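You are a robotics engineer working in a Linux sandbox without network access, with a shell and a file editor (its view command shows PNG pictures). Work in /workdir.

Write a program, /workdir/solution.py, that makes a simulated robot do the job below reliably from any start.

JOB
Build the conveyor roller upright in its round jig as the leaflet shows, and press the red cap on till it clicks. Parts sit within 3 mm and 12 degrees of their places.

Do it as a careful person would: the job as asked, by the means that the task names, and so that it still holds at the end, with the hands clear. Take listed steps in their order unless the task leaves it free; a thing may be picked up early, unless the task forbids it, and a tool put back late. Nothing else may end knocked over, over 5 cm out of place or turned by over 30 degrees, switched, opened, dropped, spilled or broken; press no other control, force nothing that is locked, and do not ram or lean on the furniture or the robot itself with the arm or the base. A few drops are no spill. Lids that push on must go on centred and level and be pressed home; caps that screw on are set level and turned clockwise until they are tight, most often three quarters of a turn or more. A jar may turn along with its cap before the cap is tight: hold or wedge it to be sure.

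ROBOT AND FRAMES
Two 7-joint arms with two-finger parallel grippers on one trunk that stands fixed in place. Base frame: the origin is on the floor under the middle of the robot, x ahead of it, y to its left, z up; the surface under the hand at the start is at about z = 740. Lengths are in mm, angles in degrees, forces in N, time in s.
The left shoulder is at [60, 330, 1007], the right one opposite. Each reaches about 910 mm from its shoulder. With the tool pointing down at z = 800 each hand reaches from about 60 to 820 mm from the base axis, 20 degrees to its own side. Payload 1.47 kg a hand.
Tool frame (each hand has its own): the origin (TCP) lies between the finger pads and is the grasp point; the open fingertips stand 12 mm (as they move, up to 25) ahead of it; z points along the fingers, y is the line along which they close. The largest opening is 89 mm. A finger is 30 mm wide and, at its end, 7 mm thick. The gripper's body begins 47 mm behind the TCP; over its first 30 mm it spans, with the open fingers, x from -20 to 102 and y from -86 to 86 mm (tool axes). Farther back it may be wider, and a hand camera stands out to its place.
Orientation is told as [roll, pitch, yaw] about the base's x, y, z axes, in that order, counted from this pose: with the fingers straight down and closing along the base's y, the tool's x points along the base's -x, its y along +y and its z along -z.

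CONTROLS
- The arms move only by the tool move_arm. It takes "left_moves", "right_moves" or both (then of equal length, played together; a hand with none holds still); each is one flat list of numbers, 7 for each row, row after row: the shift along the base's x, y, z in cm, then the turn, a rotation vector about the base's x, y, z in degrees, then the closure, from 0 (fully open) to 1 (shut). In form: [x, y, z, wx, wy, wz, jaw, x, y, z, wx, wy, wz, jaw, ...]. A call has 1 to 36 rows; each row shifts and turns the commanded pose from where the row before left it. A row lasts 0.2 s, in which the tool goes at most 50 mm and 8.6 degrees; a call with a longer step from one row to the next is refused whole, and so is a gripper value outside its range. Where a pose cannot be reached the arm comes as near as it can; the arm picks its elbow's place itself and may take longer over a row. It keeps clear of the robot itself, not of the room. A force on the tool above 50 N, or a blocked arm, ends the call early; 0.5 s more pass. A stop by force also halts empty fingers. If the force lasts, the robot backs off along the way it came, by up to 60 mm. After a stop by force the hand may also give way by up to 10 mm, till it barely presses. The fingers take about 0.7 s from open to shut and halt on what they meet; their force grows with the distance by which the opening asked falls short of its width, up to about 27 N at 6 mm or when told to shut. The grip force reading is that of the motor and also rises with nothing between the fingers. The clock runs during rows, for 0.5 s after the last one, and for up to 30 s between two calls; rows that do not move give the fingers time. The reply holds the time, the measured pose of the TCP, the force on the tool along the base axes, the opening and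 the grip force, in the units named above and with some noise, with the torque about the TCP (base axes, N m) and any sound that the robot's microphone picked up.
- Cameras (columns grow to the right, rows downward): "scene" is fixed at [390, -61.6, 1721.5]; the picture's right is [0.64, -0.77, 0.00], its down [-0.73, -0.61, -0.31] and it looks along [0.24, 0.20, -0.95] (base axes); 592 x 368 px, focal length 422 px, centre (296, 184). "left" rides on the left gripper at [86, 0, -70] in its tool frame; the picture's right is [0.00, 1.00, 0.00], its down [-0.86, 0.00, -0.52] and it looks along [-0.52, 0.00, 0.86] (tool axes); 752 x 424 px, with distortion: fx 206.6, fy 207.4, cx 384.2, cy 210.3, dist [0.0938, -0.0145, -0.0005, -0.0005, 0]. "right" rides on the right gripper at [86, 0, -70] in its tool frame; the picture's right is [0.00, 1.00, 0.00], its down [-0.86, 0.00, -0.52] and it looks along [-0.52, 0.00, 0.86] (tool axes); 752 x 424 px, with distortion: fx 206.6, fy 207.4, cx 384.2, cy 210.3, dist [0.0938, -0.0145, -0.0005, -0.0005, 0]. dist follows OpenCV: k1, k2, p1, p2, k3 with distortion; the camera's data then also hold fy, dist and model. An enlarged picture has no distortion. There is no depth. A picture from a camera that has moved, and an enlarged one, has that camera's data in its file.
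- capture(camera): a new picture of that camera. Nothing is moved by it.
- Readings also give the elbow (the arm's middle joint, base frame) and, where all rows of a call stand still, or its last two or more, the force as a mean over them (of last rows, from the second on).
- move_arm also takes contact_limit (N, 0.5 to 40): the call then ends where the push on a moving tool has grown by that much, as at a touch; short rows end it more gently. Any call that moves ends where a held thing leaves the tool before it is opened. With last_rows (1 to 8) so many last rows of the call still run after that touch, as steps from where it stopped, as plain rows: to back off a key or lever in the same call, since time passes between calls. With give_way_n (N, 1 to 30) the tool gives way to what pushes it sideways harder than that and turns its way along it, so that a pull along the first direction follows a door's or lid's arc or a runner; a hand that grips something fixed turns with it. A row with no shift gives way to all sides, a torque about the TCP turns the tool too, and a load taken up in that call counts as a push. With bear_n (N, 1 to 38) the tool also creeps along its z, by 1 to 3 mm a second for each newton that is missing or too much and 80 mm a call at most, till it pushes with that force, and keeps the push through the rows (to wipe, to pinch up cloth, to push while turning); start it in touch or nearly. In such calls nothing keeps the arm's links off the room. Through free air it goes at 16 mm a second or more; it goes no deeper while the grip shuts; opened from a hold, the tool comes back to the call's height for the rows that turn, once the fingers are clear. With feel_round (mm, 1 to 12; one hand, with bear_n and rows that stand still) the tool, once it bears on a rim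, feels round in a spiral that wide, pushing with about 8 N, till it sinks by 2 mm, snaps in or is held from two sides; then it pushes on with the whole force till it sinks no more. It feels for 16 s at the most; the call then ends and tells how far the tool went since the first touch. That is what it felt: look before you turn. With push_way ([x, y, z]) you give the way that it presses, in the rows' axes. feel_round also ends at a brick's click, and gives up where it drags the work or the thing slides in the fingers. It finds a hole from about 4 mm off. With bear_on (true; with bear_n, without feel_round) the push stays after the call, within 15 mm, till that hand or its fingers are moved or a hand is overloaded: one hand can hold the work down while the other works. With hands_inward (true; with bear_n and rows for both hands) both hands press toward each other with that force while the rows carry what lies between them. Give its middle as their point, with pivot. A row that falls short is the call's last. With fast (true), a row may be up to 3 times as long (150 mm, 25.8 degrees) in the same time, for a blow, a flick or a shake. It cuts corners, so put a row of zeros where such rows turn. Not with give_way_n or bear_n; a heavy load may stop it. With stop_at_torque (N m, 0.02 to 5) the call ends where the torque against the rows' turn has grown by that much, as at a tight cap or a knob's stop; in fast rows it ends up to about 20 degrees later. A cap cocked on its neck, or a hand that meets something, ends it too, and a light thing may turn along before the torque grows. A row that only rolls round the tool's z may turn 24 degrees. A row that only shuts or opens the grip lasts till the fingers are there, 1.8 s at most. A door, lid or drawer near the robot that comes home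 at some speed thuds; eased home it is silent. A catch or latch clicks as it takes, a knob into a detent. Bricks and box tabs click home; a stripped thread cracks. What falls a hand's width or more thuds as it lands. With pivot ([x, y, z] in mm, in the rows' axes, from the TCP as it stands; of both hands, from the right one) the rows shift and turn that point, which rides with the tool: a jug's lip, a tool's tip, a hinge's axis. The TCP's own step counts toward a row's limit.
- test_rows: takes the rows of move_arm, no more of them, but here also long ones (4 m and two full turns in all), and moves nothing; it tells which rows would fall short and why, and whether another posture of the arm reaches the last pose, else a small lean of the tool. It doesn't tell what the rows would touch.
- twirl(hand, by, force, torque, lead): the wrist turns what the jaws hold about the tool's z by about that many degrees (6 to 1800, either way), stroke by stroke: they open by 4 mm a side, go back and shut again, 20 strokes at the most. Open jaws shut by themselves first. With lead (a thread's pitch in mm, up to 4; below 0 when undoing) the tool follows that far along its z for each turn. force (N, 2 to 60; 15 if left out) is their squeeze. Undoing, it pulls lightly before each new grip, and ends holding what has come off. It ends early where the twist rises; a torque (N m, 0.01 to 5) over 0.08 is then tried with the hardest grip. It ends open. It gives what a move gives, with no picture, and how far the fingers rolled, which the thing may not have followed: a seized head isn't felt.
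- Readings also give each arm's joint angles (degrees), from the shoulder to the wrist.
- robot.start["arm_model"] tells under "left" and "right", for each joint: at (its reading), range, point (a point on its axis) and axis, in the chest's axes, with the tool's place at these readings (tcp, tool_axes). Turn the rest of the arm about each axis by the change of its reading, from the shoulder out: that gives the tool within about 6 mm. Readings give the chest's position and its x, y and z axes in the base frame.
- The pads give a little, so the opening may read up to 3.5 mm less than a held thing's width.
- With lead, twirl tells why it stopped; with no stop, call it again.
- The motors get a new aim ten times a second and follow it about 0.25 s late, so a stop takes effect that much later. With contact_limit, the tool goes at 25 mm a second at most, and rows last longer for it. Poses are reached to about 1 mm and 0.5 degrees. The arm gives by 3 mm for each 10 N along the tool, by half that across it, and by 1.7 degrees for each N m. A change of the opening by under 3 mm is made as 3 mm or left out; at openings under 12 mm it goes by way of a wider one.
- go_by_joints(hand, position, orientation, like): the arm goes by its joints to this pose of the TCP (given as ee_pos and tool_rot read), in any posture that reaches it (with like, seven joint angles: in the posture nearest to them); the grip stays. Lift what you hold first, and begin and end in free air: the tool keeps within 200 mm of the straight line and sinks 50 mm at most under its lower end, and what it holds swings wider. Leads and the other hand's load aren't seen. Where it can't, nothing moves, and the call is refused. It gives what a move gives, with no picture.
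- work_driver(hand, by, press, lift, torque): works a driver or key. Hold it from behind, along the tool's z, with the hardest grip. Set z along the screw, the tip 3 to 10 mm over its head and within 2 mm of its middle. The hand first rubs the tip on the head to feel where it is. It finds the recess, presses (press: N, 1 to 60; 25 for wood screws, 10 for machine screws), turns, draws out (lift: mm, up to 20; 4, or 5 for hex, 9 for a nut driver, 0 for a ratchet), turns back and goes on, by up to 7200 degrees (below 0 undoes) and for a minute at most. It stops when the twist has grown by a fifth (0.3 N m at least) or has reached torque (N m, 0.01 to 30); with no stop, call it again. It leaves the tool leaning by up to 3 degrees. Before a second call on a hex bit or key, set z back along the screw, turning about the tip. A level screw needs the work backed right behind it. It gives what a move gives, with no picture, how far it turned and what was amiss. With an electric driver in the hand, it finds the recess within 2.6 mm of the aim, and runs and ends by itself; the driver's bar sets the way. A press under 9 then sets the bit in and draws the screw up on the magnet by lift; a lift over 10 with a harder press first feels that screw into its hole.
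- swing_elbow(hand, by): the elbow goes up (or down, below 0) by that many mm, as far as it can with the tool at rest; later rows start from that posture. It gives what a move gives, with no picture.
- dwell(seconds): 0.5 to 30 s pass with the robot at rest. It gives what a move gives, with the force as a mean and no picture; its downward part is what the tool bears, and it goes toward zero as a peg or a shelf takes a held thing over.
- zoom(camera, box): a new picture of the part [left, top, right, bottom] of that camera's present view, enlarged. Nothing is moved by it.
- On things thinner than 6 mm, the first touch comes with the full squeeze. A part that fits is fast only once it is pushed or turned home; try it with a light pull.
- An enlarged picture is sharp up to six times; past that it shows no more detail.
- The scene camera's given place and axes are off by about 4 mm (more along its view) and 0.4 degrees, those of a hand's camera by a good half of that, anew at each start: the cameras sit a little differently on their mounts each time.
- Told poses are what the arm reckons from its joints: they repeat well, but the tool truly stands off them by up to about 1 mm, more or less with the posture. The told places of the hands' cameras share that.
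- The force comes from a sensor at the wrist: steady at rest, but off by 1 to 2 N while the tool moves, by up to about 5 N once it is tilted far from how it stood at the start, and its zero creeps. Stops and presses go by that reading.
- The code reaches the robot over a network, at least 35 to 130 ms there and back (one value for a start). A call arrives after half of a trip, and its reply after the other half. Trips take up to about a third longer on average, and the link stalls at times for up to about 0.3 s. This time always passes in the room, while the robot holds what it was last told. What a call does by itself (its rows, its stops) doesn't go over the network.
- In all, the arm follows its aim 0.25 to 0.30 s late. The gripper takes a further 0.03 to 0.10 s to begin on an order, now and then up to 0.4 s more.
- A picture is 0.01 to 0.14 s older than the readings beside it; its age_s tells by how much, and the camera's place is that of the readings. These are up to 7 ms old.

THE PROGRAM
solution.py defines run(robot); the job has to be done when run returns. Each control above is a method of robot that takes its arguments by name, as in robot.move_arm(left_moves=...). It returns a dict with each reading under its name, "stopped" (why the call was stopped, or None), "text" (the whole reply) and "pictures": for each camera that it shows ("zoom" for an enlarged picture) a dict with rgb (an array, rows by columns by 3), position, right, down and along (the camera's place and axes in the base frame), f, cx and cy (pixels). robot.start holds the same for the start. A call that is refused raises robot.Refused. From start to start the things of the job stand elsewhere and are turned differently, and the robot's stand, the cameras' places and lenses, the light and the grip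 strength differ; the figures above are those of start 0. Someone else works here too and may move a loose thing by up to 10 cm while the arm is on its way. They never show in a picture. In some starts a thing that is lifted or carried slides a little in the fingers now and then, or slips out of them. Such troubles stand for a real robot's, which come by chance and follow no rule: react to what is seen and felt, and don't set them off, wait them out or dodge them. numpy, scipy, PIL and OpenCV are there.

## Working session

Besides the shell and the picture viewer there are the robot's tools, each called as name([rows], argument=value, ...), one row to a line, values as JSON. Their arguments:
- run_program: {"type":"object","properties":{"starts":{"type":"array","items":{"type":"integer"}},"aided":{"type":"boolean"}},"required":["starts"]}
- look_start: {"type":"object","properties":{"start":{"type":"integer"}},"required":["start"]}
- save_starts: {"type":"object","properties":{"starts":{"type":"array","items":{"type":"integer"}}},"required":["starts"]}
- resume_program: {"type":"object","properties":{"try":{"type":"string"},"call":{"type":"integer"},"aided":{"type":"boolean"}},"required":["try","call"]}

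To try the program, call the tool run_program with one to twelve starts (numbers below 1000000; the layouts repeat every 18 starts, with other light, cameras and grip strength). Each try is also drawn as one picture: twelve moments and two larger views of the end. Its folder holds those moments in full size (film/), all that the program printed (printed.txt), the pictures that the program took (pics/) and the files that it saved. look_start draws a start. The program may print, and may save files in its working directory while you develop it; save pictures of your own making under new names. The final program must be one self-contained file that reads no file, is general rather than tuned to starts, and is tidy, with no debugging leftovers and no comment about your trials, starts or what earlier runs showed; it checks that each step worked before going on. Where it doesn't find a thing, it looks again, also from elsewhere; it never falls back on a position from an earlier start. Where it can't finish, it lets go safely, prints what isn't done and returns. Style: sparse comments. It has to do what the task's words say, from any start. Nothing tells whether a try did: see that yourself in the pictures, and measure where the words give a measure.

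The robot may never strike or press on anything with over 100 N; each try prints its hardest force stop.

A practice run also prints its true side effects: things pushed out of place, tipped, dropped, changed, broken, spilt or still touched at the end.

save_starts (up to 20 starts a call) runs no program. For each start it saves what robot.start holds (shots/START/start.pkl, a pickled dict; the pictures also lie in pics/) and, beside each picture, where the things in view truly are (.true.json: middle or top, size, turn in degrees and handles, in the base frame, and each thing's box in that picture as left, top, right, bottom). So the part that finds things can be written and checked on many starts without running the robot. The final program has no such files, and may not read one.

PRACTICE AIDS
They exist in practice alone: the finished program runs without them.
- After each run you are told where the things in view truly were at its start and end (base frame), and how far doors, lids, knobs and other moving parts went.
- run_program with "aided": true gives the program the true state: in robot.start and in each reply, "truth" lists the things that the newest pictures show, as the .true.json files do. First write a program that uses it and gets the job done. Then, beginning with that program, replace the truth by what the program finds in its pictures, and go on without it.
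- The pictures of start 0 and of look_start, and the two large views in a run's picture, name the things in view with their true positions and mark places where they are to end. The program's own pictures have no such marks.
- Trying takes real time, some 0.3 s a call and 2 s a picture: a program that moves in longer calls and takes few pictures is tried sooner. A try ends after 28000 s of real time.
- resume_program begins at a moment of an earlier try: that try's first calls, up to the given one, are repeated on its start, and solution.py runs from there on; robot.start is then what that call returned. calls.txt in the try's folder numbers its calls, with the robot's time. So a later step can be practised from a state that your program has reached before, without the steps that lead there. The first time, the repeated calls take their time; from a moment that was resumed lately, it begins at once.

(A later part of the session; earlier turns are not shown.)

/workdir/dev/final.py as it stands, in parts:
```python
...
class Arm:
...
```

View /workdir/dev/o.png

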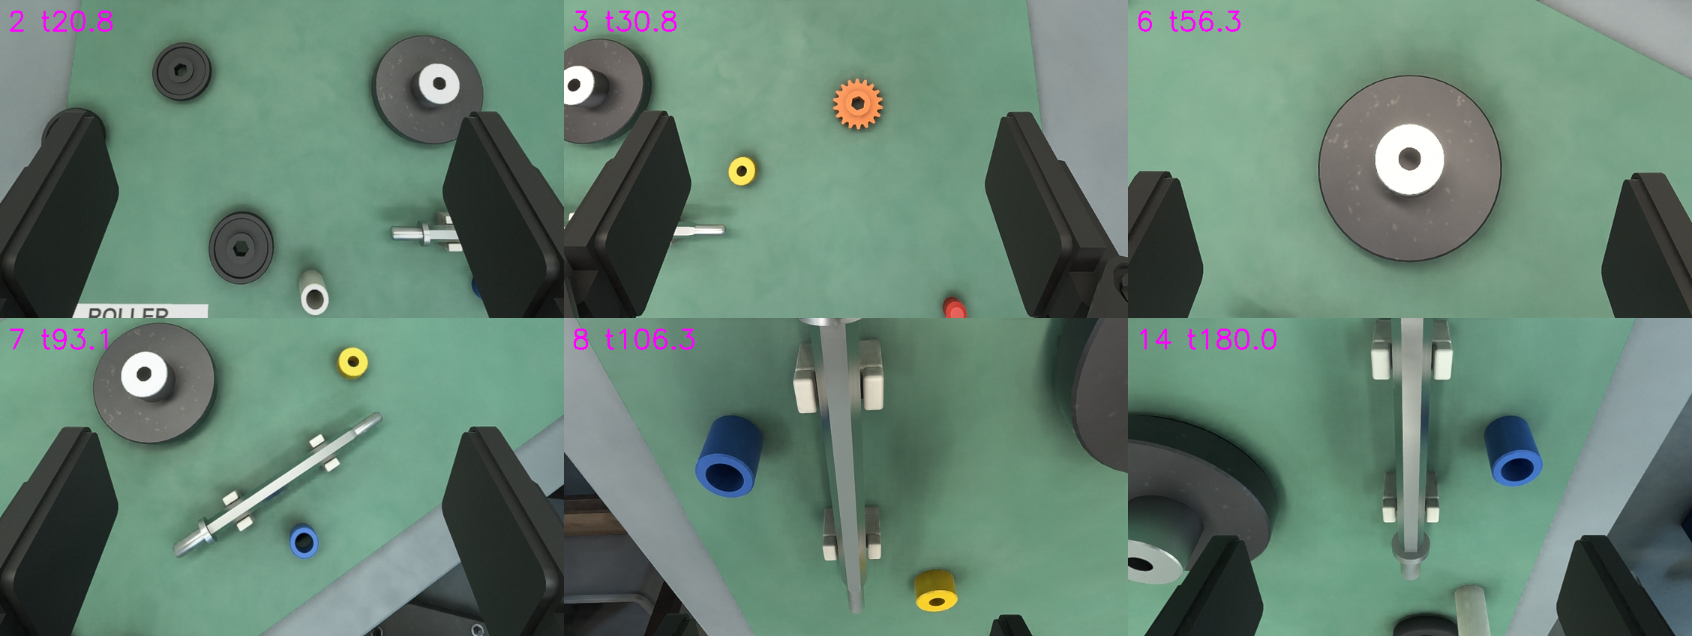

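```bash
cd /workdir/dev && awk '$2>655 && $2<690' ../runs/038_start114/calls.txt | tr '\n' ';'; grep -v -P '^\t' ../runs/038_start114/log.txt | grep -E '#[0-9]+' | awk '$1>640' | cut -c1-330 | head -5; cat > tailx.py <<'EOF'

def run(robot):
    arm = Arm(robot, 'left')
    print(arm.pos, arm.joints, arm.width)
    for k in range(6):
        r = robot.move_arm(left_moves=[0,0,-0.8,0,0,0,0.6]*1+[0,0,0,0,0,0,0.6]*2)
        print(r['left_ee_pos'], r['left_joint angles'], r['left_force'], r['left_grip_width'], r['stopped'], r['text'].split('\n')[0][:200])
EOF

```

```text
379 655.9 s move_arm;380 655.9 s zoom;381 658.7 s go_by_joints;382 660.7 s go_by_joints;383 662.7 s go_by_joints;384 663.7 s go_by_joints;385 664.8 s go_by_joints;386 665.7 s go_by_joints;387 666.6 s go_by_joints;388 667.6 s go_by_joints;389 668.5 s go_by_joints;390 669.4 s go_by_joints;391 671.6 s move_arm;392 672.5 s move_arm;393 673.3 s move_arm;394 673.4 s zoom;395 674.8 s move_arm;396 676.3 s move_arm;397 677.2 s move_arm;398 680.0 s move_arm;399 681.2 s move_arm;400 682.9 s move_arm;401 684.3 s move_arm;402 685.8 s move_arm;403 687.0 s move_arm; 673.3  845       #393 left [487.0, -165.0, 1013.0] F [-0.4, -0.5, 0.0] w 88.9 None left hand out of reach, approached as far as the arm can: row 1 (row 1: the arm would meet the other arm; short by 27.0 mm and 0.0 degrees)
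 677.2  849       #397 left [487.0, -165.0, 1013.0] F [-0.4, -0.1, 0.0] w 34.1 None left hand out of reach, approached as far as the arm can: row 1 (row 1: the arm would meet the other arm; short by 4.0 mm and 0.0 degrees)
 687.0  856      #403 left [486.0, -164.1, 1121.0] F [-0.7, -0.1, 0.2] w 36.1 None left hand out of reach, approached as far as the arm can: row 3 (row 3: the arm is stretched; short by 23.0 mm and 0.0 degrees)
 727.7  893        #432 left [490.2, -163.9, 1016.2] F [-0.1, -0.1, 0.0] w 88.4 None left hand out of reach, approached as far as the arm can: row 1 (row 1: the arm would meet the other arm; short by 5.0 mm and 1.0 degrees)
 731.5  897       #436 left [490.3, -163.7, 1016.3] F [-0.2, -0.2, 0.0] w 88.4 None left hand out of reach, approached as far as the arm can: row 1 (row 1: the arm would meet the other arm; short by 27.0 mm and 0.0 degrees)
```

```bash
cd /workdir && wc -l dev/p*.py && cat dev/p1_geom.py dev/p2_arm.py
```

```text
   95 dev/p1_geom.py
  238 dev/p2_arm.py
  249 dev/p3_view.py
  276 dev/p4_parts.py
  517 dev/p5_bench.py
  579 dev/p6_job.py
 1954 total
"""Builds the conveyor roller in its jig.

Parts are pinched with the fingers' corners and the hand leaning, so that the hand's
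camera looks down the bore and the hand can follow each part down the shaft.
Lengths are in mm, angles in degrees.
"""
import re
from dataclasses import dataclass, field, replace
from functools import lru_cache
from itertools import product

import cv2
import numpy as np
from scipy import ndimage
from scipy.spatial.transform import Rotation

UP = np.array([0.0, 0.0, 1.0])
TOOL_AT_REST = np.diag([-1.0, 1.0, -1.0])
LEAN = 47.0
SKIM = 1.2
HOVER = 50.0
FULL_OPENING = 89.0
CAMERA_PLACE = np.array([86.0, 0.0, -70.7])
CAMERA_AXES = np.array([[0.0, 1.0, 0.0], [-0.8563, 0.0, -0.5165], [-0.5165, 0.0, 0.8563]])


class Setback(Exception):
    """A step did not work, and may be tried again."""


class GiveUp(Exception):
    """The job cannot be finished."""


# ---------------------------------------------------------------- geometry

def unit(v):
    v = np.asarray(v, float)
    return v / np.linalg.norm(v, axis=-1, keepdims=True)


def length(v):
    return float(np.linalg.norm(v))


def turn(vector):
    return cv2.Rodrigues(np.radians(np.asarray(vector, float)))[0]


def turn_of(matrix):
    return np.degrees(Rotation.from_matrix(matrix).as_rotvec())


def turn_between(a, b):
    axis = np.cross(a, b)
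    angle = np.degrees(np.arctan2(length(axis), a @ b))
    return turn(axis / max(length(axis), 1e-9) * angle)


def heading(azimuth):
    return np.array([np.cos(np.radians(azimuth)), np.sin(np.radians(azimuth)), 0.0])


def azimuth_of(v):
    return float(np.degrees(np.arctan2(v[1], v[0])))


def tilt_of(axis):
    return float(np.degrees(np.arccos(np.clip(axis[2], -1, 1))))


def wrap(angle, period=360.0):
    return (angle + period / 2) % period - period / 2


def leaning(azimuth, lean=LEAN):
    """Tool axes with the fingers leaning toward the azimuth and the camera on the far side."""
    c, s = np.cos(np.radians(lean)), np.sin(np.radians(lean))
    x, z = c * heading(azimuth) + s * UP, s * heading(azimuth) - c * UP
    return np.column_stack([x, np.cross(z, x), z])


def upright_lean(axis):
    """The hand's lean at which an axis, given in the tool frame, stands upright."""
    return float(np.degrees(np.arctan2(axis[0], -axis[2])))


def tip_reach(opening):
    return np.sqrt(52.0 ** 2 - (opening / 2 - 10) ** 2) - 27.0


def finger_corner(opening):
    """The corner of the pads that is lowest in a leaning hand, in the tool frame."""
    return np.array([-15.0, 0.0, tip_reach(opening)])


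# ---------------------------------------------------------------- arms

class Kinematics:
    def __init__(self, start, side):
        model = start["arm_model"][side]
        chest, axes = np.array(start["chest position"]), np.array(start["chest axes"])
        self.zero = np.array(model["at"])
        self.limits = np.array(model["range"]).T
        self.points = np.array(model["point"]) @ axes + chest
        self.axes = unit(np.array(model["axis"]) @ axes)
        self.tcp = np.array(model["tcp"]) @ axes + chest
        self.tool = (np.array(model["tool_axes"]) @ axes).T
        self.shoulder = self.points[0]
        to_wrist = (self.points[5] - self.tcp) @ self.tool
        self.hand_length, self.wrist_offset = -to_wrist[2], length(to_wrist[:2])
        self.outward = np.sign(self.shoulder[1] - chest[1])

    def forward(self, joints):
        rot, shift, points, axes = np.eye(3), np.zeros(3), [], []
        for point, axis, change in zip(self.points, self.axes, joints - self.zero):
            points.append(rot @ point + shift)
            axes.append(rot @ axis)
            step = turn(axis * change)
            shift = shift + rot @ (point - step @ point)
            rot = rot @ step
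        return rot @ self.tcp + shift, rot @ self.tool, np.array(points), np.array(axes)

    def wrist(self, pos, rot):
        """About where the back of the hand and the wrist, which is set off to its side, are for a pose."""
        back = pos - self.hand_length * rot[:, 2]
        return back, back + self.wrist_offset * rot[:, :2] @ unit((self.shoulder - back) @ rot[:, :2])

    def elbow_out(self, points):
        return self.outward * (points[3, 1] - self.shoulder[1])

    def bulge(self, *postures):
        """How far out the elbow gets on a way through the postures."""
        return max(self.elbow_out(self.forward(joints)[2])
                   for a, b in zip(postures, postures[1:]) for joints in np.linspace(a, b, 7))

    def solve(self, pos, rot, seed):
        """Joints for a pose, with the elbow up and off the room at the robot's side."""
        joints = np.array(seed, float)
        liking = np.diag([0.0, 0.0, 1.0, 0.0, 0.45, 0.0, 0.0])
        for _ in range(60):
            at, axes_at, points, axes = self.forward(joints)
            miss = np.r_[pos - at, 4 * turn_of(rot @ axes_at.T)]
            pose_rates = np.vstack([np.radians(np.cross(axes, at - points)).T, 4 * axes.T])
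            out = max(self.elbow_out(points) + 10, 0.0)
            out_rates = np.zeros(7)
            if out:
                out_rates[:3] = self.outward * np.radians(np.cross(axes, points[3] - points))[:3, 1]
            step = np.linalg.lstsq(np.vstack([20 * pose_rates, liking, 2 * out_rates, np.eye(7)]),
                                   np.r_[20 * miss, -liking @ joints, -2 * out, np.zeros(7)], rcond=None)[0]
            step *= min(1.0, 15 / max(np.abs(step).max(), 1e-9))
            joints = np.clip(joints + step, self.limits[0] + 6, self.limits[1] - 6)
            if np.abs(step).max() < 0.2:
                break
        stretch = length(points[5] - points[0])
        if length(miss) > 1.5 or self.elbow_out(points) > 25 or stretch > 644 or abs(joints[2]) > 48:
            return None
        return joints, length(liking @ joints) + max(stretch - 620, 0)

    def postures(self, pos, rot):
        """The distinct postures for a pose, the easiest first."""
        bearing = azimuth_of(pos - self.shoulder)
        twist = wrap(bearing - azimuth_of(np.cross(UP, rot[:, 1])))
        bend = 55 - np.degrees(np.arcsin(rot[:, 2] @ heading(bearing)))
        side = -self.outward
        solved = [self.solve(pos, rot, [side * bearing, 25, 0, 105, roll, pitch, side * twist - roll])
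                  for roll, pitch in ((0, bend), (60, bend), (-60, bend), (110, 30), (-110, 30))]
        found = []
        for joints, _ in sorted(filter(None, solved), key=lambda solution: solution[1]):
            if all(abs(joints[4] - other[4]) > 30 for other in found):
                found.append(joints)
        return found

    def follow(self, joints, *poses, margin=3):
        """The joints after straight moves through poses, made with the least motion as the robot does it.
        None if the elbow would swing out or a joint would come within a margin of its limit."""
        allowed = max(32, self.elbow_out(self.forward(joints)[2]) + 1)
        for pos, rot in poses:
            for _ in range(70):
                at, axes_at, points, axes = self.forward(joints)
                miss = np.r_[pos - at, 4 * turn_of(rot @ axes_at.T)]
                if length(miss) < 0.1 or self.elbow_out(points) > allowed:
                    break
                rates = np.vstack([np.radians(np.cross(axes, at - points)).T, 4 * axes.T])
                step = np.linalg.lstsq(rates, miss * min(1.0, 12 / length(miss)), rcond=None)[0]
                joints = np.clip(joints + np.clip(step, -10, 10), self.limits[0] + 3, self.limits[1] - 3)
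            if length(miss) >= 0.1 or np.any((joints < self.limits[0] + margin) | (joints > self.limits[1] - margin)):
                return None
        return joints

    def route(self, joints, pos, rot, beyond=None):
        """The postures by which the arm gets to a pose with its elbow kept in.
        From there a straight move is to lead on to the posture `beyond`."""
        goals = self.postures(pos, rot)
        if beyond is None:
            goals = goals[:1]
        else:
            ends = [self.follow(goal, self.forward(beyond)[:2]) for goal in goals]
            fitting = [goal for goal, end in zip(goals, ends) if end is not None and abs(end[4] - beyond[4]) < 60]
            goals = [goal for goal in (self.follow(beyond, (pos, rot)), *fitting) if goal is not None] or goals[:1]
        rolls = np.arange(7) % 2 == 0
        routes = [stops + [goal] for goal in goals
                  for stops in ([], [np.where(rolls, goal, joints)], [np.where(rolls, joints, goal)])
                  if all(self.forward(stop)[0][0] > 250 for stop in stops)]
        return min(routes, default=None, key=lambda route: (
            max(self.bulge(joints, *route), 45) + 10 * len(route) + max(abs(route[-1][2]) - 30, 0)))


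class Arm:
    def __init__(self, robot, side):
        self.robot, self.side = robot, side
        self.kinematics = Kinematics(robot.start, side)
        self.lens = robot.start["pictures"][side]
        self.mount, self.unloaded = np.zeros(3), np.zeros(3)
        self.opening = FULL_OPENING
        self.parked = self.clicked = False
        self.note(robot.start)
        self.aim, self.aim_rot = self.pos, self.rot

    def note(self, reply):
        def reading(name):
            return np.array(reply[f"{self.side}_{name}"], float)
        self.pos = reading("ee_pos")
        self.rot = Rotation.from_euler("xyz", reading("tool_rot"), degrees=True).as_matrix() @ TOOL_AT_REST
        self.force = reading("mean force" if f"{self.side}_mean force" in reply else "force")
        self.width = float(reading("grip_width"))
        self.joints = reading("joint angles")
        self.stopped = reply["stopped"]
        self.clicked |= bool(re.search(r"heard:.*(snap|click)", reply["text"]))

    def move(self, pos=None, rot=None, opening=None, step=40.0, rest=0, **options):
        """A straight move. Returns False if it was stopped on the way."""
        pos = self.aim if pos is None else np.asarray(pos, float)
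        rot = self.aim_rot if rot is None else rot
        self.opening = self.opening if opening is None else min(opening, FULL_OPENING)
        closure = 1 - self.opening / FULL_OPENING
        start, shift, spin = self.aim, pos - self.aim, turn_of(rot @ self.aim_rot.T)
        count = int(max(1, np.ceil(length(shift) / step), np.ceil(length(spin) / min(7.0, step))))
        rows = [[*shift / count / 10, *spin / count, closure]] * count + [[0] * 6 + [closure]] * rest
        self.aim, self.aim_rot = pos, rot
        for first in range(0, len(rows), 36):
            flat = [float(v) for row in rows[first:first + 36] for v in row]
            self.note(self.robot.move_arm(**{f"{self.side}_moves": flat}, **options))
            if self.stopped:
                if length(spin) > 1 or length(shift) < 1:
                    self.aim, self.aim_rot = self.pos, self.rot
                else:
                    self.aim = start + unit(shift) * ((self.pos - start) @ unit(shift))
                return False
        return True

    def go(self, pos=None, rot=None, **options):
        """A straight move that is meant to touch nothing."""
        if not self.move(pos, rot, **options):
            raise Setback(f"the {self.side} hand was stopped: {self.stopped}")

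    def shift(self, by, **options):
        return self.move(self.aim + by, **options)

    def press_down(self, force, rows=6, aside=0.0):
        """Bears straight down with a force. Returns how far the hand sank."""
        before, force = self.pos[2], float(np.clip(force + self.unloaded[2], 1, 38))
        self.move(self.aim + aside, rest=rows - 1, bear_n=force, push_way=[0, 0, -1])
        self.aim = self.pos
        return before - self.pos[2]

    def ease_in(self):
        """Presses a held pin into the hole under it, giving way where the hole's edge pushes it aside."""
        push = np.zeros(3)
        for _ in range(9):
            sunk = self.press_down(7, aside=push / max(5, length(push) / 0.7))
            push = (self.force - self.unloaded) * [1, 1, 0]
            if sunk < 2 and length(push) < 1.2:
                break

    def settle(self, pos, rot=None, within=0.5):
        """Moves to pos and takes out what the joints' friction leaves."""
        self.go(pos, rot, step=20, rest=2)
        for _ in range(4):
            if length((pos - self.pos)[:2]) < within:
                break
            self.go(self.aim + 0.7 * (pos - self.pos), rest=2)
        self.unloaded = self.force

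    def travel(self, pos, rot, beyond=None):
        """A move by the joints through free air."""
        route = self.kinematics.route(self.joints, pos, rot, beyond)
        if route is None:
            raise Setback(f"the {self.side} arm does not reach {np.round(pos)}")
        self.parked = False
        *stops, joints = route
        for between in stops:
            self.swing_by(between, pos)
        for stages in (1, 4, 12):
            for between in np.linspace(self.joints, joints, stages + 1)[1:-1]:
                self.swing_by(between, pos)
            if self.try_swing(pos, rot, joints):
                return
        self.go(pos, rot)
        if length(self.pos - pos) > 10:
            self.aim, self.aim_rot = self.pos, self.rot
            raise Setback(f"the {self.side} arm finds no way to {np.round(pos)}")

    def swing_by(self, joints, goal):
        at, axes, _, _ = self.kinematics.forward(joints)
        at[2] = max(at[2], min(goal[2], self.pos[2]))
        self.try_swing(at, axes, joints)

    def try_swing(self, pos, rot, joints):
        angles = Rotation.from_matrix(rot @ TOOL_AT_REST).as_euler("xyz", degrees=True)
        try:
            self.note(self.robot.go_by_joints(hand=self.side, position=pos.tolist(), orientation=angles.tolist(),
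                                              like=joints.tolist()))
        except self.robot.Refused:
            return False
        self.aim, self.aim_rot = (self.pos, self.rot) if self.stopped else (pos, rot)
        if self.stopped:
            raise Setback(f"the {self.side} arm was stopped: {self.stopped}")
        return True

    def look(self, point, zoom):
        """An enlarged picture round a point."""
        x, y, depth = CAMERA_AXES @ ((point - self.pos) @ self.rot - CAMERA_PLACE - self.mount)
        square = (x * x + y * y) / depth ** 2
        bend = 1 + np.dot(self.lens.get("dist", [0, 0])[:2], [square, square ** 2])
        middle = np.array([self.lens["cx"], self.lens["cy"]]) + self.lens["f"] * bend * np.array([x, y]) / depth
        size = np.array(self.lens["rgb"].shape[1::-1], float)
        half = size / 2 / zoom
        middle = np.clip(middle, half + 0.01, size - half - 0.01)
        picture = self.robot.zoom(camera=self.side, box=np.r_[middle - half, middle + half].tolist())["pictures"]["zoom"]
        rot = np.column_stack([picture["right"], picture["down"], picture["along"]]) @ CAMERA_AXES
        return View(picture, self.pos + rot @ (CAMERA_PLACE + self.mount), (self.pos, rot, self.width))
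```

```bash
cd /workdir && cat dev/p5_bench.py
```

```text
# ---------------------------------------------------------------- the bench

class Bench:
    """What is known of the board and the things on it."""

    def __init__(self):
        self.top = 746.0
        self.low = self.high = None
        self.jig = self.tip = None
        self.posts = []
        self.loose = []
        self.mistaken = []
        self.bumps = []
        self.built = []

    @property
    def middle(self):
        return np.r_[(self.low + self.high) / 2, self.top]

    @property
    def boss(self):
        return self.jig.at(JIG.height / 2)

    @property
    def seat(self):
        """The height at which the next part comes to rest."""
        return self.boss[2] + COLLAR + sum(part.height for part in self.built[1:])

    def set_top(self, z):
        for pose in [self.jig, self.tip] + [pose for _, pose in self.loose]:
            if pose:
                pose.middle = pose.middle + (z - self.top) * UP
        self.top = z

    def place_jig(self, jig):
        if self.tip:
            self.tip = Pose(self.tip.middle + jig.middle - self.jig.middle, self.tip.rot)
        self.jig = jig

    def off_board(self, points):
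        return np.maximum(self.low - points[..., :2], points[..., :2] - self.high).max(-1)

    def floor(self, points):
        return self.top - BOARD_THICKNESS * (self.off_board(points) > 2.5)

    def on_shaft(self, z):
        foot = self.boss - BOTTOM_PIN / 2 * UP
        return foot + (self.tip.middle - foot) * (z - foot[2]) / (self.tip.middle[2] - foot[2])

    def columns(self, without=None, built=None):
        """All obstacles as upright columns: x, y, radius and top."""
        built = self.built if built is None else built
        boss = self.boss
        columns = [[*boss[:2], 45, boss[2] - 23], [*boss[:2], 16, boss[2]]] + self.posts
        if built:
            columns.append([*boss[:2], 6, boss[2] + SHAFT.height - BOTTOM_PIN + 2])
            tops = boss[2] + COLLAR + np.cumsum([part.height for part in built[1:]])
            columns += [[*boss[:2], part.width / 2, top - 2 * part.six_sided] for part, top in zip(built[1:], tops)]
        for part, pose in self.loose:
            if pose is without:
                continue
            if part is SHAFT:
                columns += [[*pose.at(h)[:2], 9, pose.at(h)[2] + 9] for h in range(-80, 81, 10)]
            else:
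                across, upright = length(pose.axis[:2]), abs(pose.axis[2])
                columns.append([*pose.middle[:2], np.hypot(part.width, across * part.height) / 2,
                                pose.middle[2] + (upright * part.height + across * part.width) / 2])
        return np.array(columns)

    def find_board(self, views):
        points = []
        for view in views:
            labels, count = ndimage.label(ndimage.binary_opening(greenish(view), iterations=3))
            if count:
                pixels = np.argwhere(labels == 1 + np.bincount(labels.ravel())[1:].argmax())[::5, ::-1]
                points.append(view.onto(pixels.astype(float), self.top)[:, :2])
        if not points:
            raise Setback("the board is not in sight")
        self.low, self.high = np.percentile(np.concatenate(points), [0.05, 99.95], axis=0)
        if np.prod(self.high - self.low) < 1e5:
            raise Setback("too little of the board is in sight")

    def find_jig(self, views):
        found = []
        for view in views:
            for contrast, pixel in spots(view, JIG, self.top)[:4]:
                guess = Pose(view.onto(pixel, self.top + 15) + 5.5 * UP)
                pose = fit([view], JIG_BASE, guess, [5, 5, 0, 0, 0, 0], blurs=(3, 1.5, 0.7, 0.3))
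                if pose.match > 0.28 and self.off_board(pose.middle) < 30:
                    found.append((pose.match + contrast, pose))
        return max(found, key=lambda f: f[0], default=(0, None))[1]

    def find_standing_shaft(self, view):
        turned = [Pose(self.boss + (SHAFT.height / 2 - BOTTOM_PIN) * UP, turn(UP * angle)) for angle in range(0, 60, 15)]
        swings = [[*np.cross(np.radians(axis), 70 * UP), *axis] for axis in np.eye(3)[:2]]
        pose = best_fit([view], SHAFT.shape, turned, swings + [[0, 0, 1, 0, 0, 0], [0, 0, 0, 0, 0, 6]])
        found = pose.match > 0.28
        self.tip = Pose(pose.at(SHAFT.height / 2), turn(UP * azimuth_of(pose.rot[:, 0]))) if found else None
        return pose if found else None

    def find_on_shaft(self, view, part):
        shape = replace(part.shape, hexagons=())
        places = [Pose(self.on_shaft(z + part.height / 2), self.tip.rot) for z in np.arange(self.seat, self.tip.middle[2] + 2)]
        guesses = sorted(places, key=lambda pose: -match_of([view], shape, pose, 1.0))[:9:4] + places[:1]
        spread = [0.7, 0.7, 1.2, 1, 1, 6 if shape.teeth else 0]
        pose = best_of(*(fit_closely([view], shape, guess, spread) for guess in guesses))
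        astray = length(pose.middle - self.on_shaft(pose.middle[2]))
        if pose.match < 0.55 * part.sure or astray > 5 or pose.at(-part.height / 2)[2] < self.seat - 4:
            return None
        return pose if pose.match / part.sure + 2 * colour_share(view, part, pose) > 1.05 else None

    def stuck(self, part, pose):
        return part is not SHAFT and pose.at(-part.height / 2)[2] > self.seat + 7

    def at_rest(self, view, part, pose, within):
        """The pose, set level and onto the board or table if it is nearly so."""
        if part.reversible and pose.axis[2] < 0:
            pose = flipped(pose)
        if part is SHAFT or propped(part, pose):
            return pose
        standing = abs(pose.axis[2]) > 0.7
        z = self.floor(pose.middle) + (part.height if standing else part.width) / 2
        if abs(pose.middle[2] - z) > within:
            return pose
        level = turn_between(pose.axis, unit(pose.axis * ([0, 0, 1] if standing else [1, 1, 0]))) @ pose.rot
        guess = Pose(view.onto(view.project(pose.middle), z), level)
        return Pose(fit([view], part.shape, guess, [0.5, 0.5, 0, 0, 0, 0], blurs=(0.3, 0.1)).middle, level, pose.match)

    def stack_mask(self, view, with_base):
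        """The pixels that show the jig, what stands in it, or the shaft's cradle."""
        mask = np.zeros(view.rgb.shape[:2], np.uint8)
        posts = len(self.posts)
        columns = self.columns()[:2 + posts + len(self.built)]
        bottoms = [self.top, columns[0, 3]] + [self.top] * posts + [self.boss[2]] * len(self.built)
        for (x, y, radius, top), bottom in list(zip(columns, bottoms))[0 if with_base else 1:]:
            points = np.concatenate([ring(radius + 2, z, 24)[:, 0] for z in (bottom, top)]) + [x, y, 0]
            cv2.fillConvexPoly(mask, cv2.convexHull(view.project(points).clip(-9000, 9000).astype(np.int32)), 1)
        return mask > 0

    def candidates(self, view, part):
        """The pixels at which a loose part of this kind may be, each with its contrast."""
        hidden = None if part.colour in HUES else self.stack_mask(view, part.colour == "black")
        found = []
        for contrast, pixel in spots(view, part, self.top, hidden)[:30]:
            place = view.onto(pixel, self.top + 7)
            if part.colour in HUES or (place[0] > self.low[0] - 45 and view.shows(place[None])[0]):
                found.append((contrast * np.interp(self.off_board(place), [10, 35], [1, 0.4]), pixel))
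        return sorted(found, key=lambda spot: -spot[0])[:12]

    def shaft_sightings(self, views):
        level = [(view, pose) for view in views for pose in find_lying_shaft(view, self.top, 3) if pose.match > 0.1]
        poses = [pose for _, pose in level]
        if all(pose.match < 0.3 or self.doubts(SHAFT, pose) for pose in poses):
            poses += [fit_propped_shaft(views, view, pose, self.top) for view, pose in level]
        return [(pose.match, pose) for pose in poses if pose.match > 0.15]

    def sightings(self, views, part):
        if part is SHAFT:
            return self.shaft_sightings(views)
        found, shape = [], replace(part.shape, hexagons=())
        for view in views:
            for contrast, pixel in self.candidates(view, part):
                pose = best_fit([view], shape, upright_guesses(view, part, pixel, self.top), [3, 3, 1, 3, 3, 0])
                if part.colour in HUES or pose.match + contrast > 0.55:
                    found.append((pose.match + contrast, pose))
        return found

    def take_stock(self, views):
        """Lists the loose parts anew, the likeliest sightings of each kind."""
        wanted, first = ORDER[len(self.built):], not self.loose and not self.built
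        self.loose = []
        for part in dict.fromkeys(wanted):
            sightings = [(merit * 0.5 ** self.doubts(part, pose), pose) for merit, pose in self.sightings(views, part)]
            distinct = []
            for _, pose in sorted(sightings, key=lambda sighting: -sighting[0]):
                if all(length((pose.middle - other.middle)[:2]) > 30 for other in distinct):
                    distinct.append(pose)
            self.loose += [(part, pose) for pose in distinct[:wanted.count(part)]]
            if first:
                self.mistaken += [(part, pose.middle) for pose in distinct[wanted.count(part):]]

    def doubts(self, part, pose):
        """How many reasons there are to distrust a sighting. The board's edge and label look much like the shaft."""
        along_edge = part is SHAFT and all(self.off_board(pose.at(h)) > -30 for h in (-60, 60))
        return (sum(kind is part and length((at - pose.middle)[:2]) < 20 for kind, at in self.mistaken)
                + 2 * along_edge + (self.off_board(pose.middle) > 35))

    def barred(self, pos, rot):
        """Whether the fingers have met something on their way down to about this pose."""
        return any(length((pos - at)[:2]) < 9 and abs(rot[:, 1] @ closing) > 0.95 for at, closing in self.bumps)

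    def count_in(self, part):
        self.built.append(part)
        alike = sorted((pose for kind, pose in self.loose if kind is part), key=lambda pose: -pose.match)
        for pose in alike[ORDER[len(self.built):].count(part):]:
            self.update(pose)

    def update(self, old, part=None, new=None):
        self.loose = [entry for entry in self.loose if entry[1] is not old] + ([(part, new)] if new else [])

    def free_places(self):
        """Places on the board with room round them, the roomiest and most central first."""
        places = np.array([[x, y, self.top] for x in np.arange(self.low[0] + 45, self.high[0] - 40, 25)
                           for y in np.arange(self.low[1] + 60, self.high[1] - 55, 25)])
        columns = self.columns()
        room = (np.linalg.norm(places[:, None, :2] - columns[:, :2], axis=2) - columns[:, 2]).min(1)
        merit = np.minimum(room, 75) - 0.08 * np.linalg.norm(places - self.middle + [50, 0, 0], axis=1)
        return [places[k] for k in np.argsort(-merit) if room[k] > 38]


# ---------------------------------------------------------------- planning

@lru_cache
def hand_points(opening):
    """The hand as balls in the tool frame: x, y, z and radius."""
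    half, tip = opening / 2, tip_reach(opening)
    boxes = [([-21, 0, -100], [29, 51, -46]), ([-38, 0, -150], [38, 51, -100]), ([-56, 0, -120], [-33, 25, -80]),
             ([-15, half, tip - 40], [15, half + 7, tip]), ([-10, half + 7, tip - 56], [10, half + 16, tip - 9]),
             ([-15, half, -75], [15, half * 0.75 + 50, tip - 50])]
    points = [np.stack(np.meshgrid(*[np.linspace(a, b, 2 + int((b - a) / 8)) for a, b in zip(low, high)]), -1)
              for low, high in boxes]
    camera = [(75, -76), (95, -64), (110, -87), (90, -99)]
    points += [line([a[0], y, a[1]], [b[0], y, b[1]], 6)[:, 0] for a, b in zip(camera, camera[1:] + camera[:1])
               for y in (0, 6, 13)]
    points = np.concatenate([p.reshape(-1, 3) for p in points])
    points = np.concatenate([points, points * [1, -1, 1]])
    return np.r_[np.c_[points, np.zeros(len(points))], [[0, 0, z, 50] for z in range(-180, -241, -20)]]


def clearance(points, radii, columns):
    low = points[:, 2] - radii < columns[:, 3].max() + 15
    points, radii = points[low, None], radii[low, None]
    aside = np.hypot(points[..., 0] - columns[:, 0], points[..., 1] - columns[:, 1]) - columns[:, 2] - 2
    return (np.maximum(aside, points[..., 2] - columns[:, 3]) - radii).min(initial=15)


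def park_pose(arm):
    return np.array([350.0, 290.0 * arm.kinematics.outward, 1100.0]), leaning(0, 40)


def upright_hold(held, azimuth):
    """Tool axes, turned to the azimuth, with which the held part stands upright."""
    rot = leaning(azimuth)
    return turn_between(rot @ held.axis, UP) @ rot


def propped(part, pose):
    """Whether a part neither stands nor lies flat, so that it is best set down before it is used."""
    return part is not SHAFT and abs(wrap(tilt_of(pose.axis), 90)) > 6


def right_way_up(part, held):
    """A held pose, with that end of a reversible part called its top which the hand can turn upward."""
    return flipped(held) if part.reversible and not -45 < upright_lean(held.axis) <= 135 else held


@dataclass
class Reach:
    arm: Arm
    pos: np.ndarray
    rot: np.ndarray
    opening: float
    cost: float
    entry: np.ndarray = None    # where the hand comes down from with a part
    onward: "Reach" = None      # where it takes the part that it grips here
    joints: np.ndarray = None

    def holding(self, part, pose):
        """The pose that a part has in the tool frame once the pads have squared it up."""
        held = pose.inside(self.pos, self.rot)
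        square = unit(held.axis * ([0, 1, 0] if abs(held.axis[1]) > 0.7 else [1, 0, 1]))
        return right_way_up(part, Pose(held.middle * [1, 0, 1], turn_between(held.axis, square) @ held.rot, 1.0))


class Planner:
    def __init__(self, bench):
        self.bench = bench

    def balls(self, arm, pos, rot, opening):
        hand = hand_points(round(opening))
        back, wrist = arm.kinematics.wrist(pos, rot)
        onward = unit(arm.kinematics.shoulder - wrist) + 0.1 * UP
        forearm = np.r_[np.linspace(back, wrist, 4), wrist + np.arange(20, 161, 20)[:, None] * onward]
        return np.r_[pos + hand[:, :3] @ rot.T, forearm], np.r_[hand[:, 3], np.full(len(forearm), 50)]

    def floor_gap(self, arm, pos, rot, opening):
        points, radii = self.balls(arm, pos, rot, opening)
        return (points[:, 2] - radii - self.bench.floor(points)).min()

    def gap(self, arm, pos, rot, opening, columns):
        return clearance(*self.balls(arm, pos, rot, opening), columns)

    def strain(self, arm, pos, rot):
        """How awkward a pose is for the arm; infinite if it is out of reach."""
        body = arm.kinematics
        back, wrist = body.wrist(pos, rot)
        stretch, out = length(wrist - body.shoulder), body.outward * (wrist - body.shoulder)[1]
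        idle = park_pose(arm)[0] * [1, -1, 1]
        if not 130 < stretch < 638 or out > 50 or length((back - idle)[:2]) < 150:
            return np.inf
        twist = body.outward * wrap(azimuth_of(np.cross(UP, rot[:, 1])) - azimuth_of(back - body.shoulder))
        # With the hand in line with the forearm, straight moves swing the elbow aside.
        cost = np.interp(twist, [-135, -38, -25, 22, 36, 135], [115, 14, 32, 32, 0, 100], left=np.inf, right=np.inf)
        return cost + max(stretch - 590, 0) + 0.15 * max(-out - 330, 0) + max(out, 0)

    def over(self, arm, pos, rot, hang=0.0):
        """Where the hand can come in and leave above pos. `hang` is how far a held thing reaches below the TCP."""
        clear = max(self.bench.columns()[:, 3].max() + 52, self.bench.top + 150) if self.bench.jig else pos[2]
        high = np.r_[pos[:2], max(pos[2], clear + max(hang, 28))]
        wrist = arm.kinematics.wrist(high, rot)[1] - arm.kinematics.shoulder
        excess = length(wrist[:2]) - np.sqrt(max(625 ** 2 - wrist[2] ** 2, 0))
        return high - max(excess, 0) * unit(wrist * [1, 1, 0])

    def leads_to(self, way, joints, *first):
        """Whether the arm can take a part to a way by straight moves, and leave again."""
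        places = (way.entry, way.pos, self.over(way.arm, way.pos, way.rot))
        return way.arm.kinematics.follow(joints, *first, *((pos, way.rot) for pos in places), margin=10) is not None

    def confirmed(self, options, carrying=False):
        """The cheapest option that the arm's joints allow. Preferred are those that a part is carried straight
        to or from, and those from which the arm rises and comes back in the same posture."""
        best, least = None, np.inf
        for reach in sorted(options, key=lambda option: option.cost)[:30]:
            if reach.cost >= least:
                break
            arm, body = reach.arm, reach.arm.kinematics
            for joints in body.postures(reach.pos, reach.rot):
                risen = body.follow(joints, (self.over(arm, reach.pos, reach.rot), reach.rot))
                if risen is None or reach.cost >= least:
                    continue
                back = body.follow(risen, (reach.pos, reach.rot))
                straight = self.leads_to(reach, arm.joints) if carrying else (
                    not reach.onward or self.leads_to(reach.onward, joints, (reach.pos + HOVER * UP, reach.rot)))
                cost = reach.cost + 45 * (not straight) + 60 * (back is None or np.abs(back - joints).max() > 25)
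                if cost < least:
                    best, least = replace(reach, joints=joints), cost
        return best

    def passable(self, part, held, waypoints, way):
        """Whether straight moves through the waypoints are free for hand and part, and lead on to the way."""
        arm, columns = way.arm, self.bench.columns()
        pos, rot = arm.aim, arm.aim_rot
        for next_pos, next_rot in waypoints:
            shift, spin = next_pos - pos, turn_of(next_rot @ rot.T)
            count = 1 + int(max(length(shift) / 20, length(spin) / 8))
            for _ in range(count):
                pos, rot = pos + shift / count, turn(spin / count) @ rot
                rims = part.rims(held.carried(pos, rot))
                points, radii = self.balls(arm, pos, rot, part.span(held))
                points, radii = np.r_[points, rims], np.r_[radii, np.zeros(len(rims))]
                if clearance(points, radii, columns) < 6 or (points[:, 2] - radii).min() < self.bench.top + 10:
                    return False
        return self.leads_to(way, arm.joints, *waypoints)

    def reach(self, arm, pos, rot, width, columns, cost=0.0):
        """A pose that the hand comes down to from above, opened round a width, with what it costs."""
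        cost += self.strain(arm, pos, rot)
        if cost < np.inf and not self.bench.barred(pos, rot):
            way = np.linspace(pos + HOVER * UP, self.over(arm, pos, rot), 4)
            for play in (12, 7):
                gap = min(self.gap(arm, at, rot, width + play, columns) for at in (pos, *way[1:3]))
                if gap > 1:
                    return Reach(arm, pos, rot, width + play, cost + 5 * max(10 - gap, 0) + 5 * (12 - play), pos + 35 * UP)
        return Reach(arm, pos, rot, width, np.inf)

    def grip(self, arm, middle, depth, span, azimuth, lean, columns, cost):
        """A grip whose lowest pad corners reach `depth` below a part's middle, or as far as the floor lets them."""
        rot, side, angle = leaning(azimuth, lean), np.sign(lean), np.radians(abs(lean))
        behind = depth * np.tan(angle)
        ahead = min(depth / np.tan(angle), 30 / np.cos(angle) - behind)
        corner = middle - depth * UP - side * (ahead - behind) / 2 * heading(azimuth)
        pos = corner - rot @ (finger_corner(span - 1.5) * [side, 1, 1])
        if self.strain(arm, pos, rot) < np.inf:
            lift = max(0, *(SKIM - self.floor_gap(arm, pos, rot, span + play) for play in (-1.5, 12)))
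            if lift < min(depth + 1.5, 7.5):
                return self.reach(arm, pos + lift * UP, rot, span, columns, cost + 8 * lift)
        return Reach(arm, pos, rot, span, np.inf)

    def grips(self, arms, part, pose, handy=True, built=None, offsets=(0,), high=False):
        """Grips on a loose part. The handy ones hold it the way that it can go into the stack.
        High ones take only its upper half, and so reach over what is beside it."""
        azimuth = azimuth_of(pose.axis)
        if abs(pose.axis[2]) > 0.7:
            depth = part.height / 2 - SKIM
            leans = (LEAN,) if handy else (LEAN, 25, 62, 5, -20, -40)
            ways = [(part.width, a, lean, 0, 300 * abs(pose.axis @ heading(a + 90))
                     + abs(lean + np.degrees(pose.axis @ heading(a)) - LEAN))
                    for a in range(-130, 131, 10) for lean in leans]
        else:
            depth = np.clip(pose.middle[2] - self.bench.floor(pose.middle) - SKIM, 4, 14)
            turns = (0, 180) if part.reversible or not handy else (0,)
            leans = (-22, -12, -4) if handy else (-20, 5, 25, LEAN) + (62, -40) * high
            ways = [(part.width, azimuth + t, lean, 0, 1.5 * abs(lean + 25)) for t in turns for lean in leans]
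            if part is not SHAFT and handy:
                flush = [(part.width, azimuth + t, -4, 16 - part.height / 2, 35) for t in turns]
                ways = flush if part is CAP else ways + flush
            elif part is not SHAFT:
                ways += [(part.height, azimuth + t, lean, 0, 80) for t in (90, -90) for lean in leans]
        columns, depth = self.bench.columns(pose, built), 2.5 if high else depth
        grips = []
        for arm, (span, a, lean, shift, cost), offset in product(arms, ways, offsets):
            if part is SHAFT:
                grips.append(self.grip(arm, pose.at(offset), depth, span, a, lean, columns, cost + 0.9 * abs(offset)))
            elif abs(lean) < 30 or abs(offset) < 5:
                grips.append(self.grip(arm, pose.middle + (shift + offset) * heading(a), depth, span, a, lean, columns, cost))
        return sorted((grip for grip in grips if grip.cost < np.inf), key=lambda grip: grip.cost)

    def ways_on(self, arm, part, held):
        """Poses at which the hand can let go of the part at its place in the stack."""
        bench = self.bench
        if part is not ORDER[len(bench.built)] or abs(held.axis[1]) > 0.1 or not 38 < upright_lean(held.axis) < 95:
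            return
        columns, azimuths = bench.columns(), np.arange(-130, 131, 10.0)
        if part is SHAFT:
            seated, travel, drops = bench.boss + (SHAFT.height / 2 - BOTTOM_PIN) * UP, BOTTOM_PIN, (0,)
        else:
            seated = np.r_[bench.boss[:2], bench.seat + part.height / 2]
            travel = bench.tip.middle[2] - bench.seat
            drops = np.arange(0, np.clip(travel - 7 - TOP_PIN * part.six_sided, 1, 40), 1.5)
            if part.six_sided:
                first = azimuth_of(bench.tip.rot[:, 0]) - azimuth_of(upright_hold(held, 0) @ held.rot[:, 0])
                azimuths = wrap(first + np.arange(0, 360, 60))
        for azimuth in azimuths:
            rot = upright_hold(held, azimuth)
            pos = seated - rot @ held.middle
            cost = max(self.strain(arm, pos + rise * UP, rot) for rise in (0, travel + 15))
            for drop in drops if cost < np.inf else ():
                if self.gap(arm, pos + drop * UP, rot, part.width + 3, columns) > 0.8:
                    yield Reach(arm, pos + drop * UP, rot, part.width + 14, cost + drop, pos + (travel + 10) * UP)
                    break

    def straight_plan(self, arms, part, pose):
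        """A grip from which the same hand can put the part in its place."""
        if propped(part, pose):
            return None
        options = []
        offsets = (0, -14, 14, -27, 27) if part is SHAFT and self.bench.posts else (0,)
        for arm in arms:
            for grip in self.grips([arm], part, pose, offsets=offsets)[:8]:
                ways = sorted(self.ways_on(arm, part, grip.holding(part, pose)), key=lambda way: way.cost)
                options += [replace(grip, cost=grip.cost + way.cost, onward=way) for way in ways[:3]]
        return self.confirmed(options)

    def plan(self, arms, part, pose):
        grip = self.straight_plan(arms, part, pose)
        choices = (((0, -14, 14, -27, 27), False), ((-38, 40, 50), False)) if part is SHAFT else (
            ((0,), False), ((-9, 9), False), ((0, -2), True))
        for offsets, high in choices:
            grip = grip or self.confirmed(self.grips(arms, part, pose, handy=False, offsets=offsets, high=high))
        return grip

    def lookout(self, arms, point):
        """A pose from which a hand's camera sees a point from above."""
        options = []
        for arm in arms:
            azimuth = azimuth_of(point - arm.kinematics.shoulder)
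            for back in (0, 70, 140, 210, 280):
                pos, rot = point + 200 * UP - back * heading(azimuth), leaning(azimuth)
                options.append(Reach(arm, pos, rot, FULL_OPENING, self.strain(arm, pos, rot) + back / 3))
        return self.confirmed(options)

    def serves_stack(self, arm):
        """Whether the arm can work at the top of the stack from a wide enough range of sides."""
        top = self.bench.boss + 160 * UP
        return sum(self.strain(arm, top - rot @ finger_corner(30), rot) < np.inf
                   for rot in map(leaning, range(-130, 131, 10))) > 6

    def way_down(self, arm, arms, part, held):
        """A pose at which the hand can leave the part on a free place, so that a handy grip is then to be had."""
        takers = [other for other in arms if self.serves_stack(other)] or arms
        upright = upright_lean(held.axis)
        holds = [(leaning(0, np.clip(lean, -32, 60)), False) for lean in wrap(upright + np.array([90, -90]))
                 if -55 < lean < 75]
        if abs(held.axis[1]) > 0.7:
            holds = [(leaning(0, 25), False)]
        elif part is not SHAFT and -30 < upright < 72:
            holds.insert(0, (upright_hold(held, 0), True))
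        for allowed in (50, 110, 200):
            for hold, standing in holds:
                for place in self.bench.free_places()[:60]:
                    way = self.way_down_at(place, arm, takers, part, held, hold, standing, allowed + 60 * (not standing))
                    if way:
                        return way
        for place in self.bench.free_places():
            rot = leaning(azimuth_of(place - arm.kinematics.shoulder), 20)
            rims = part.rims(held.carried(np.zeros(3), rot))
            pos = place - rot @ held.middle * [1, 1, 0] + max(-rims[:, 2].min(), 30) * UP
            way = self.confirmed([self.reach(arm, pos, rot, part.span(held), self.bench.columns())])
            if way:
                return way
        raise Setback(f"there is no free place for the {part.name}")

    def way_down_at(self, place, arm, takers, part, held, hold, standing, allowed):
        bench, columns = self.bench, self.bench.columns()

        def handy(pose):
            grips = self.grips(takers, part, pose, built=bench.built if part is SHAFT else ORDER)
            return grips and grips[0].cost < allowed

        rest = place + (part.height if standing else part.width) / 2 * UP
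        if standing and not handy(Pose(rest)):
            return None
        options = []
        for azimuth in range(-130, 131, 10):
            rot = turn(UP * azimuth) @ hold
            pos = rest - rot @ held.middle
            rims = part.rims(held.carried(pos, rot))
            if self.strain(arm, pos, rot) > allowed + 25 or bench.off_board(rims).max() > -10:
                continue
            if clearance(rims, np.zeros(len(rims)), columns) < 12:
                continue
            lift = max(0, SKIM - self.floor_gap(arm, pos, rot, part.span(held)), place[2] - rims[:, 2].min())
            if lift < 12 and (standing or handy(Pose(rest, lying(azimuth_of(rot @ held.axis))))):
                options.append(self.reach(arm, pos + lift * UP, rot, part.span(held), columns))
        return self.confirmed([option for option in options if option.cost < allowed + 25], carrying=True)
```

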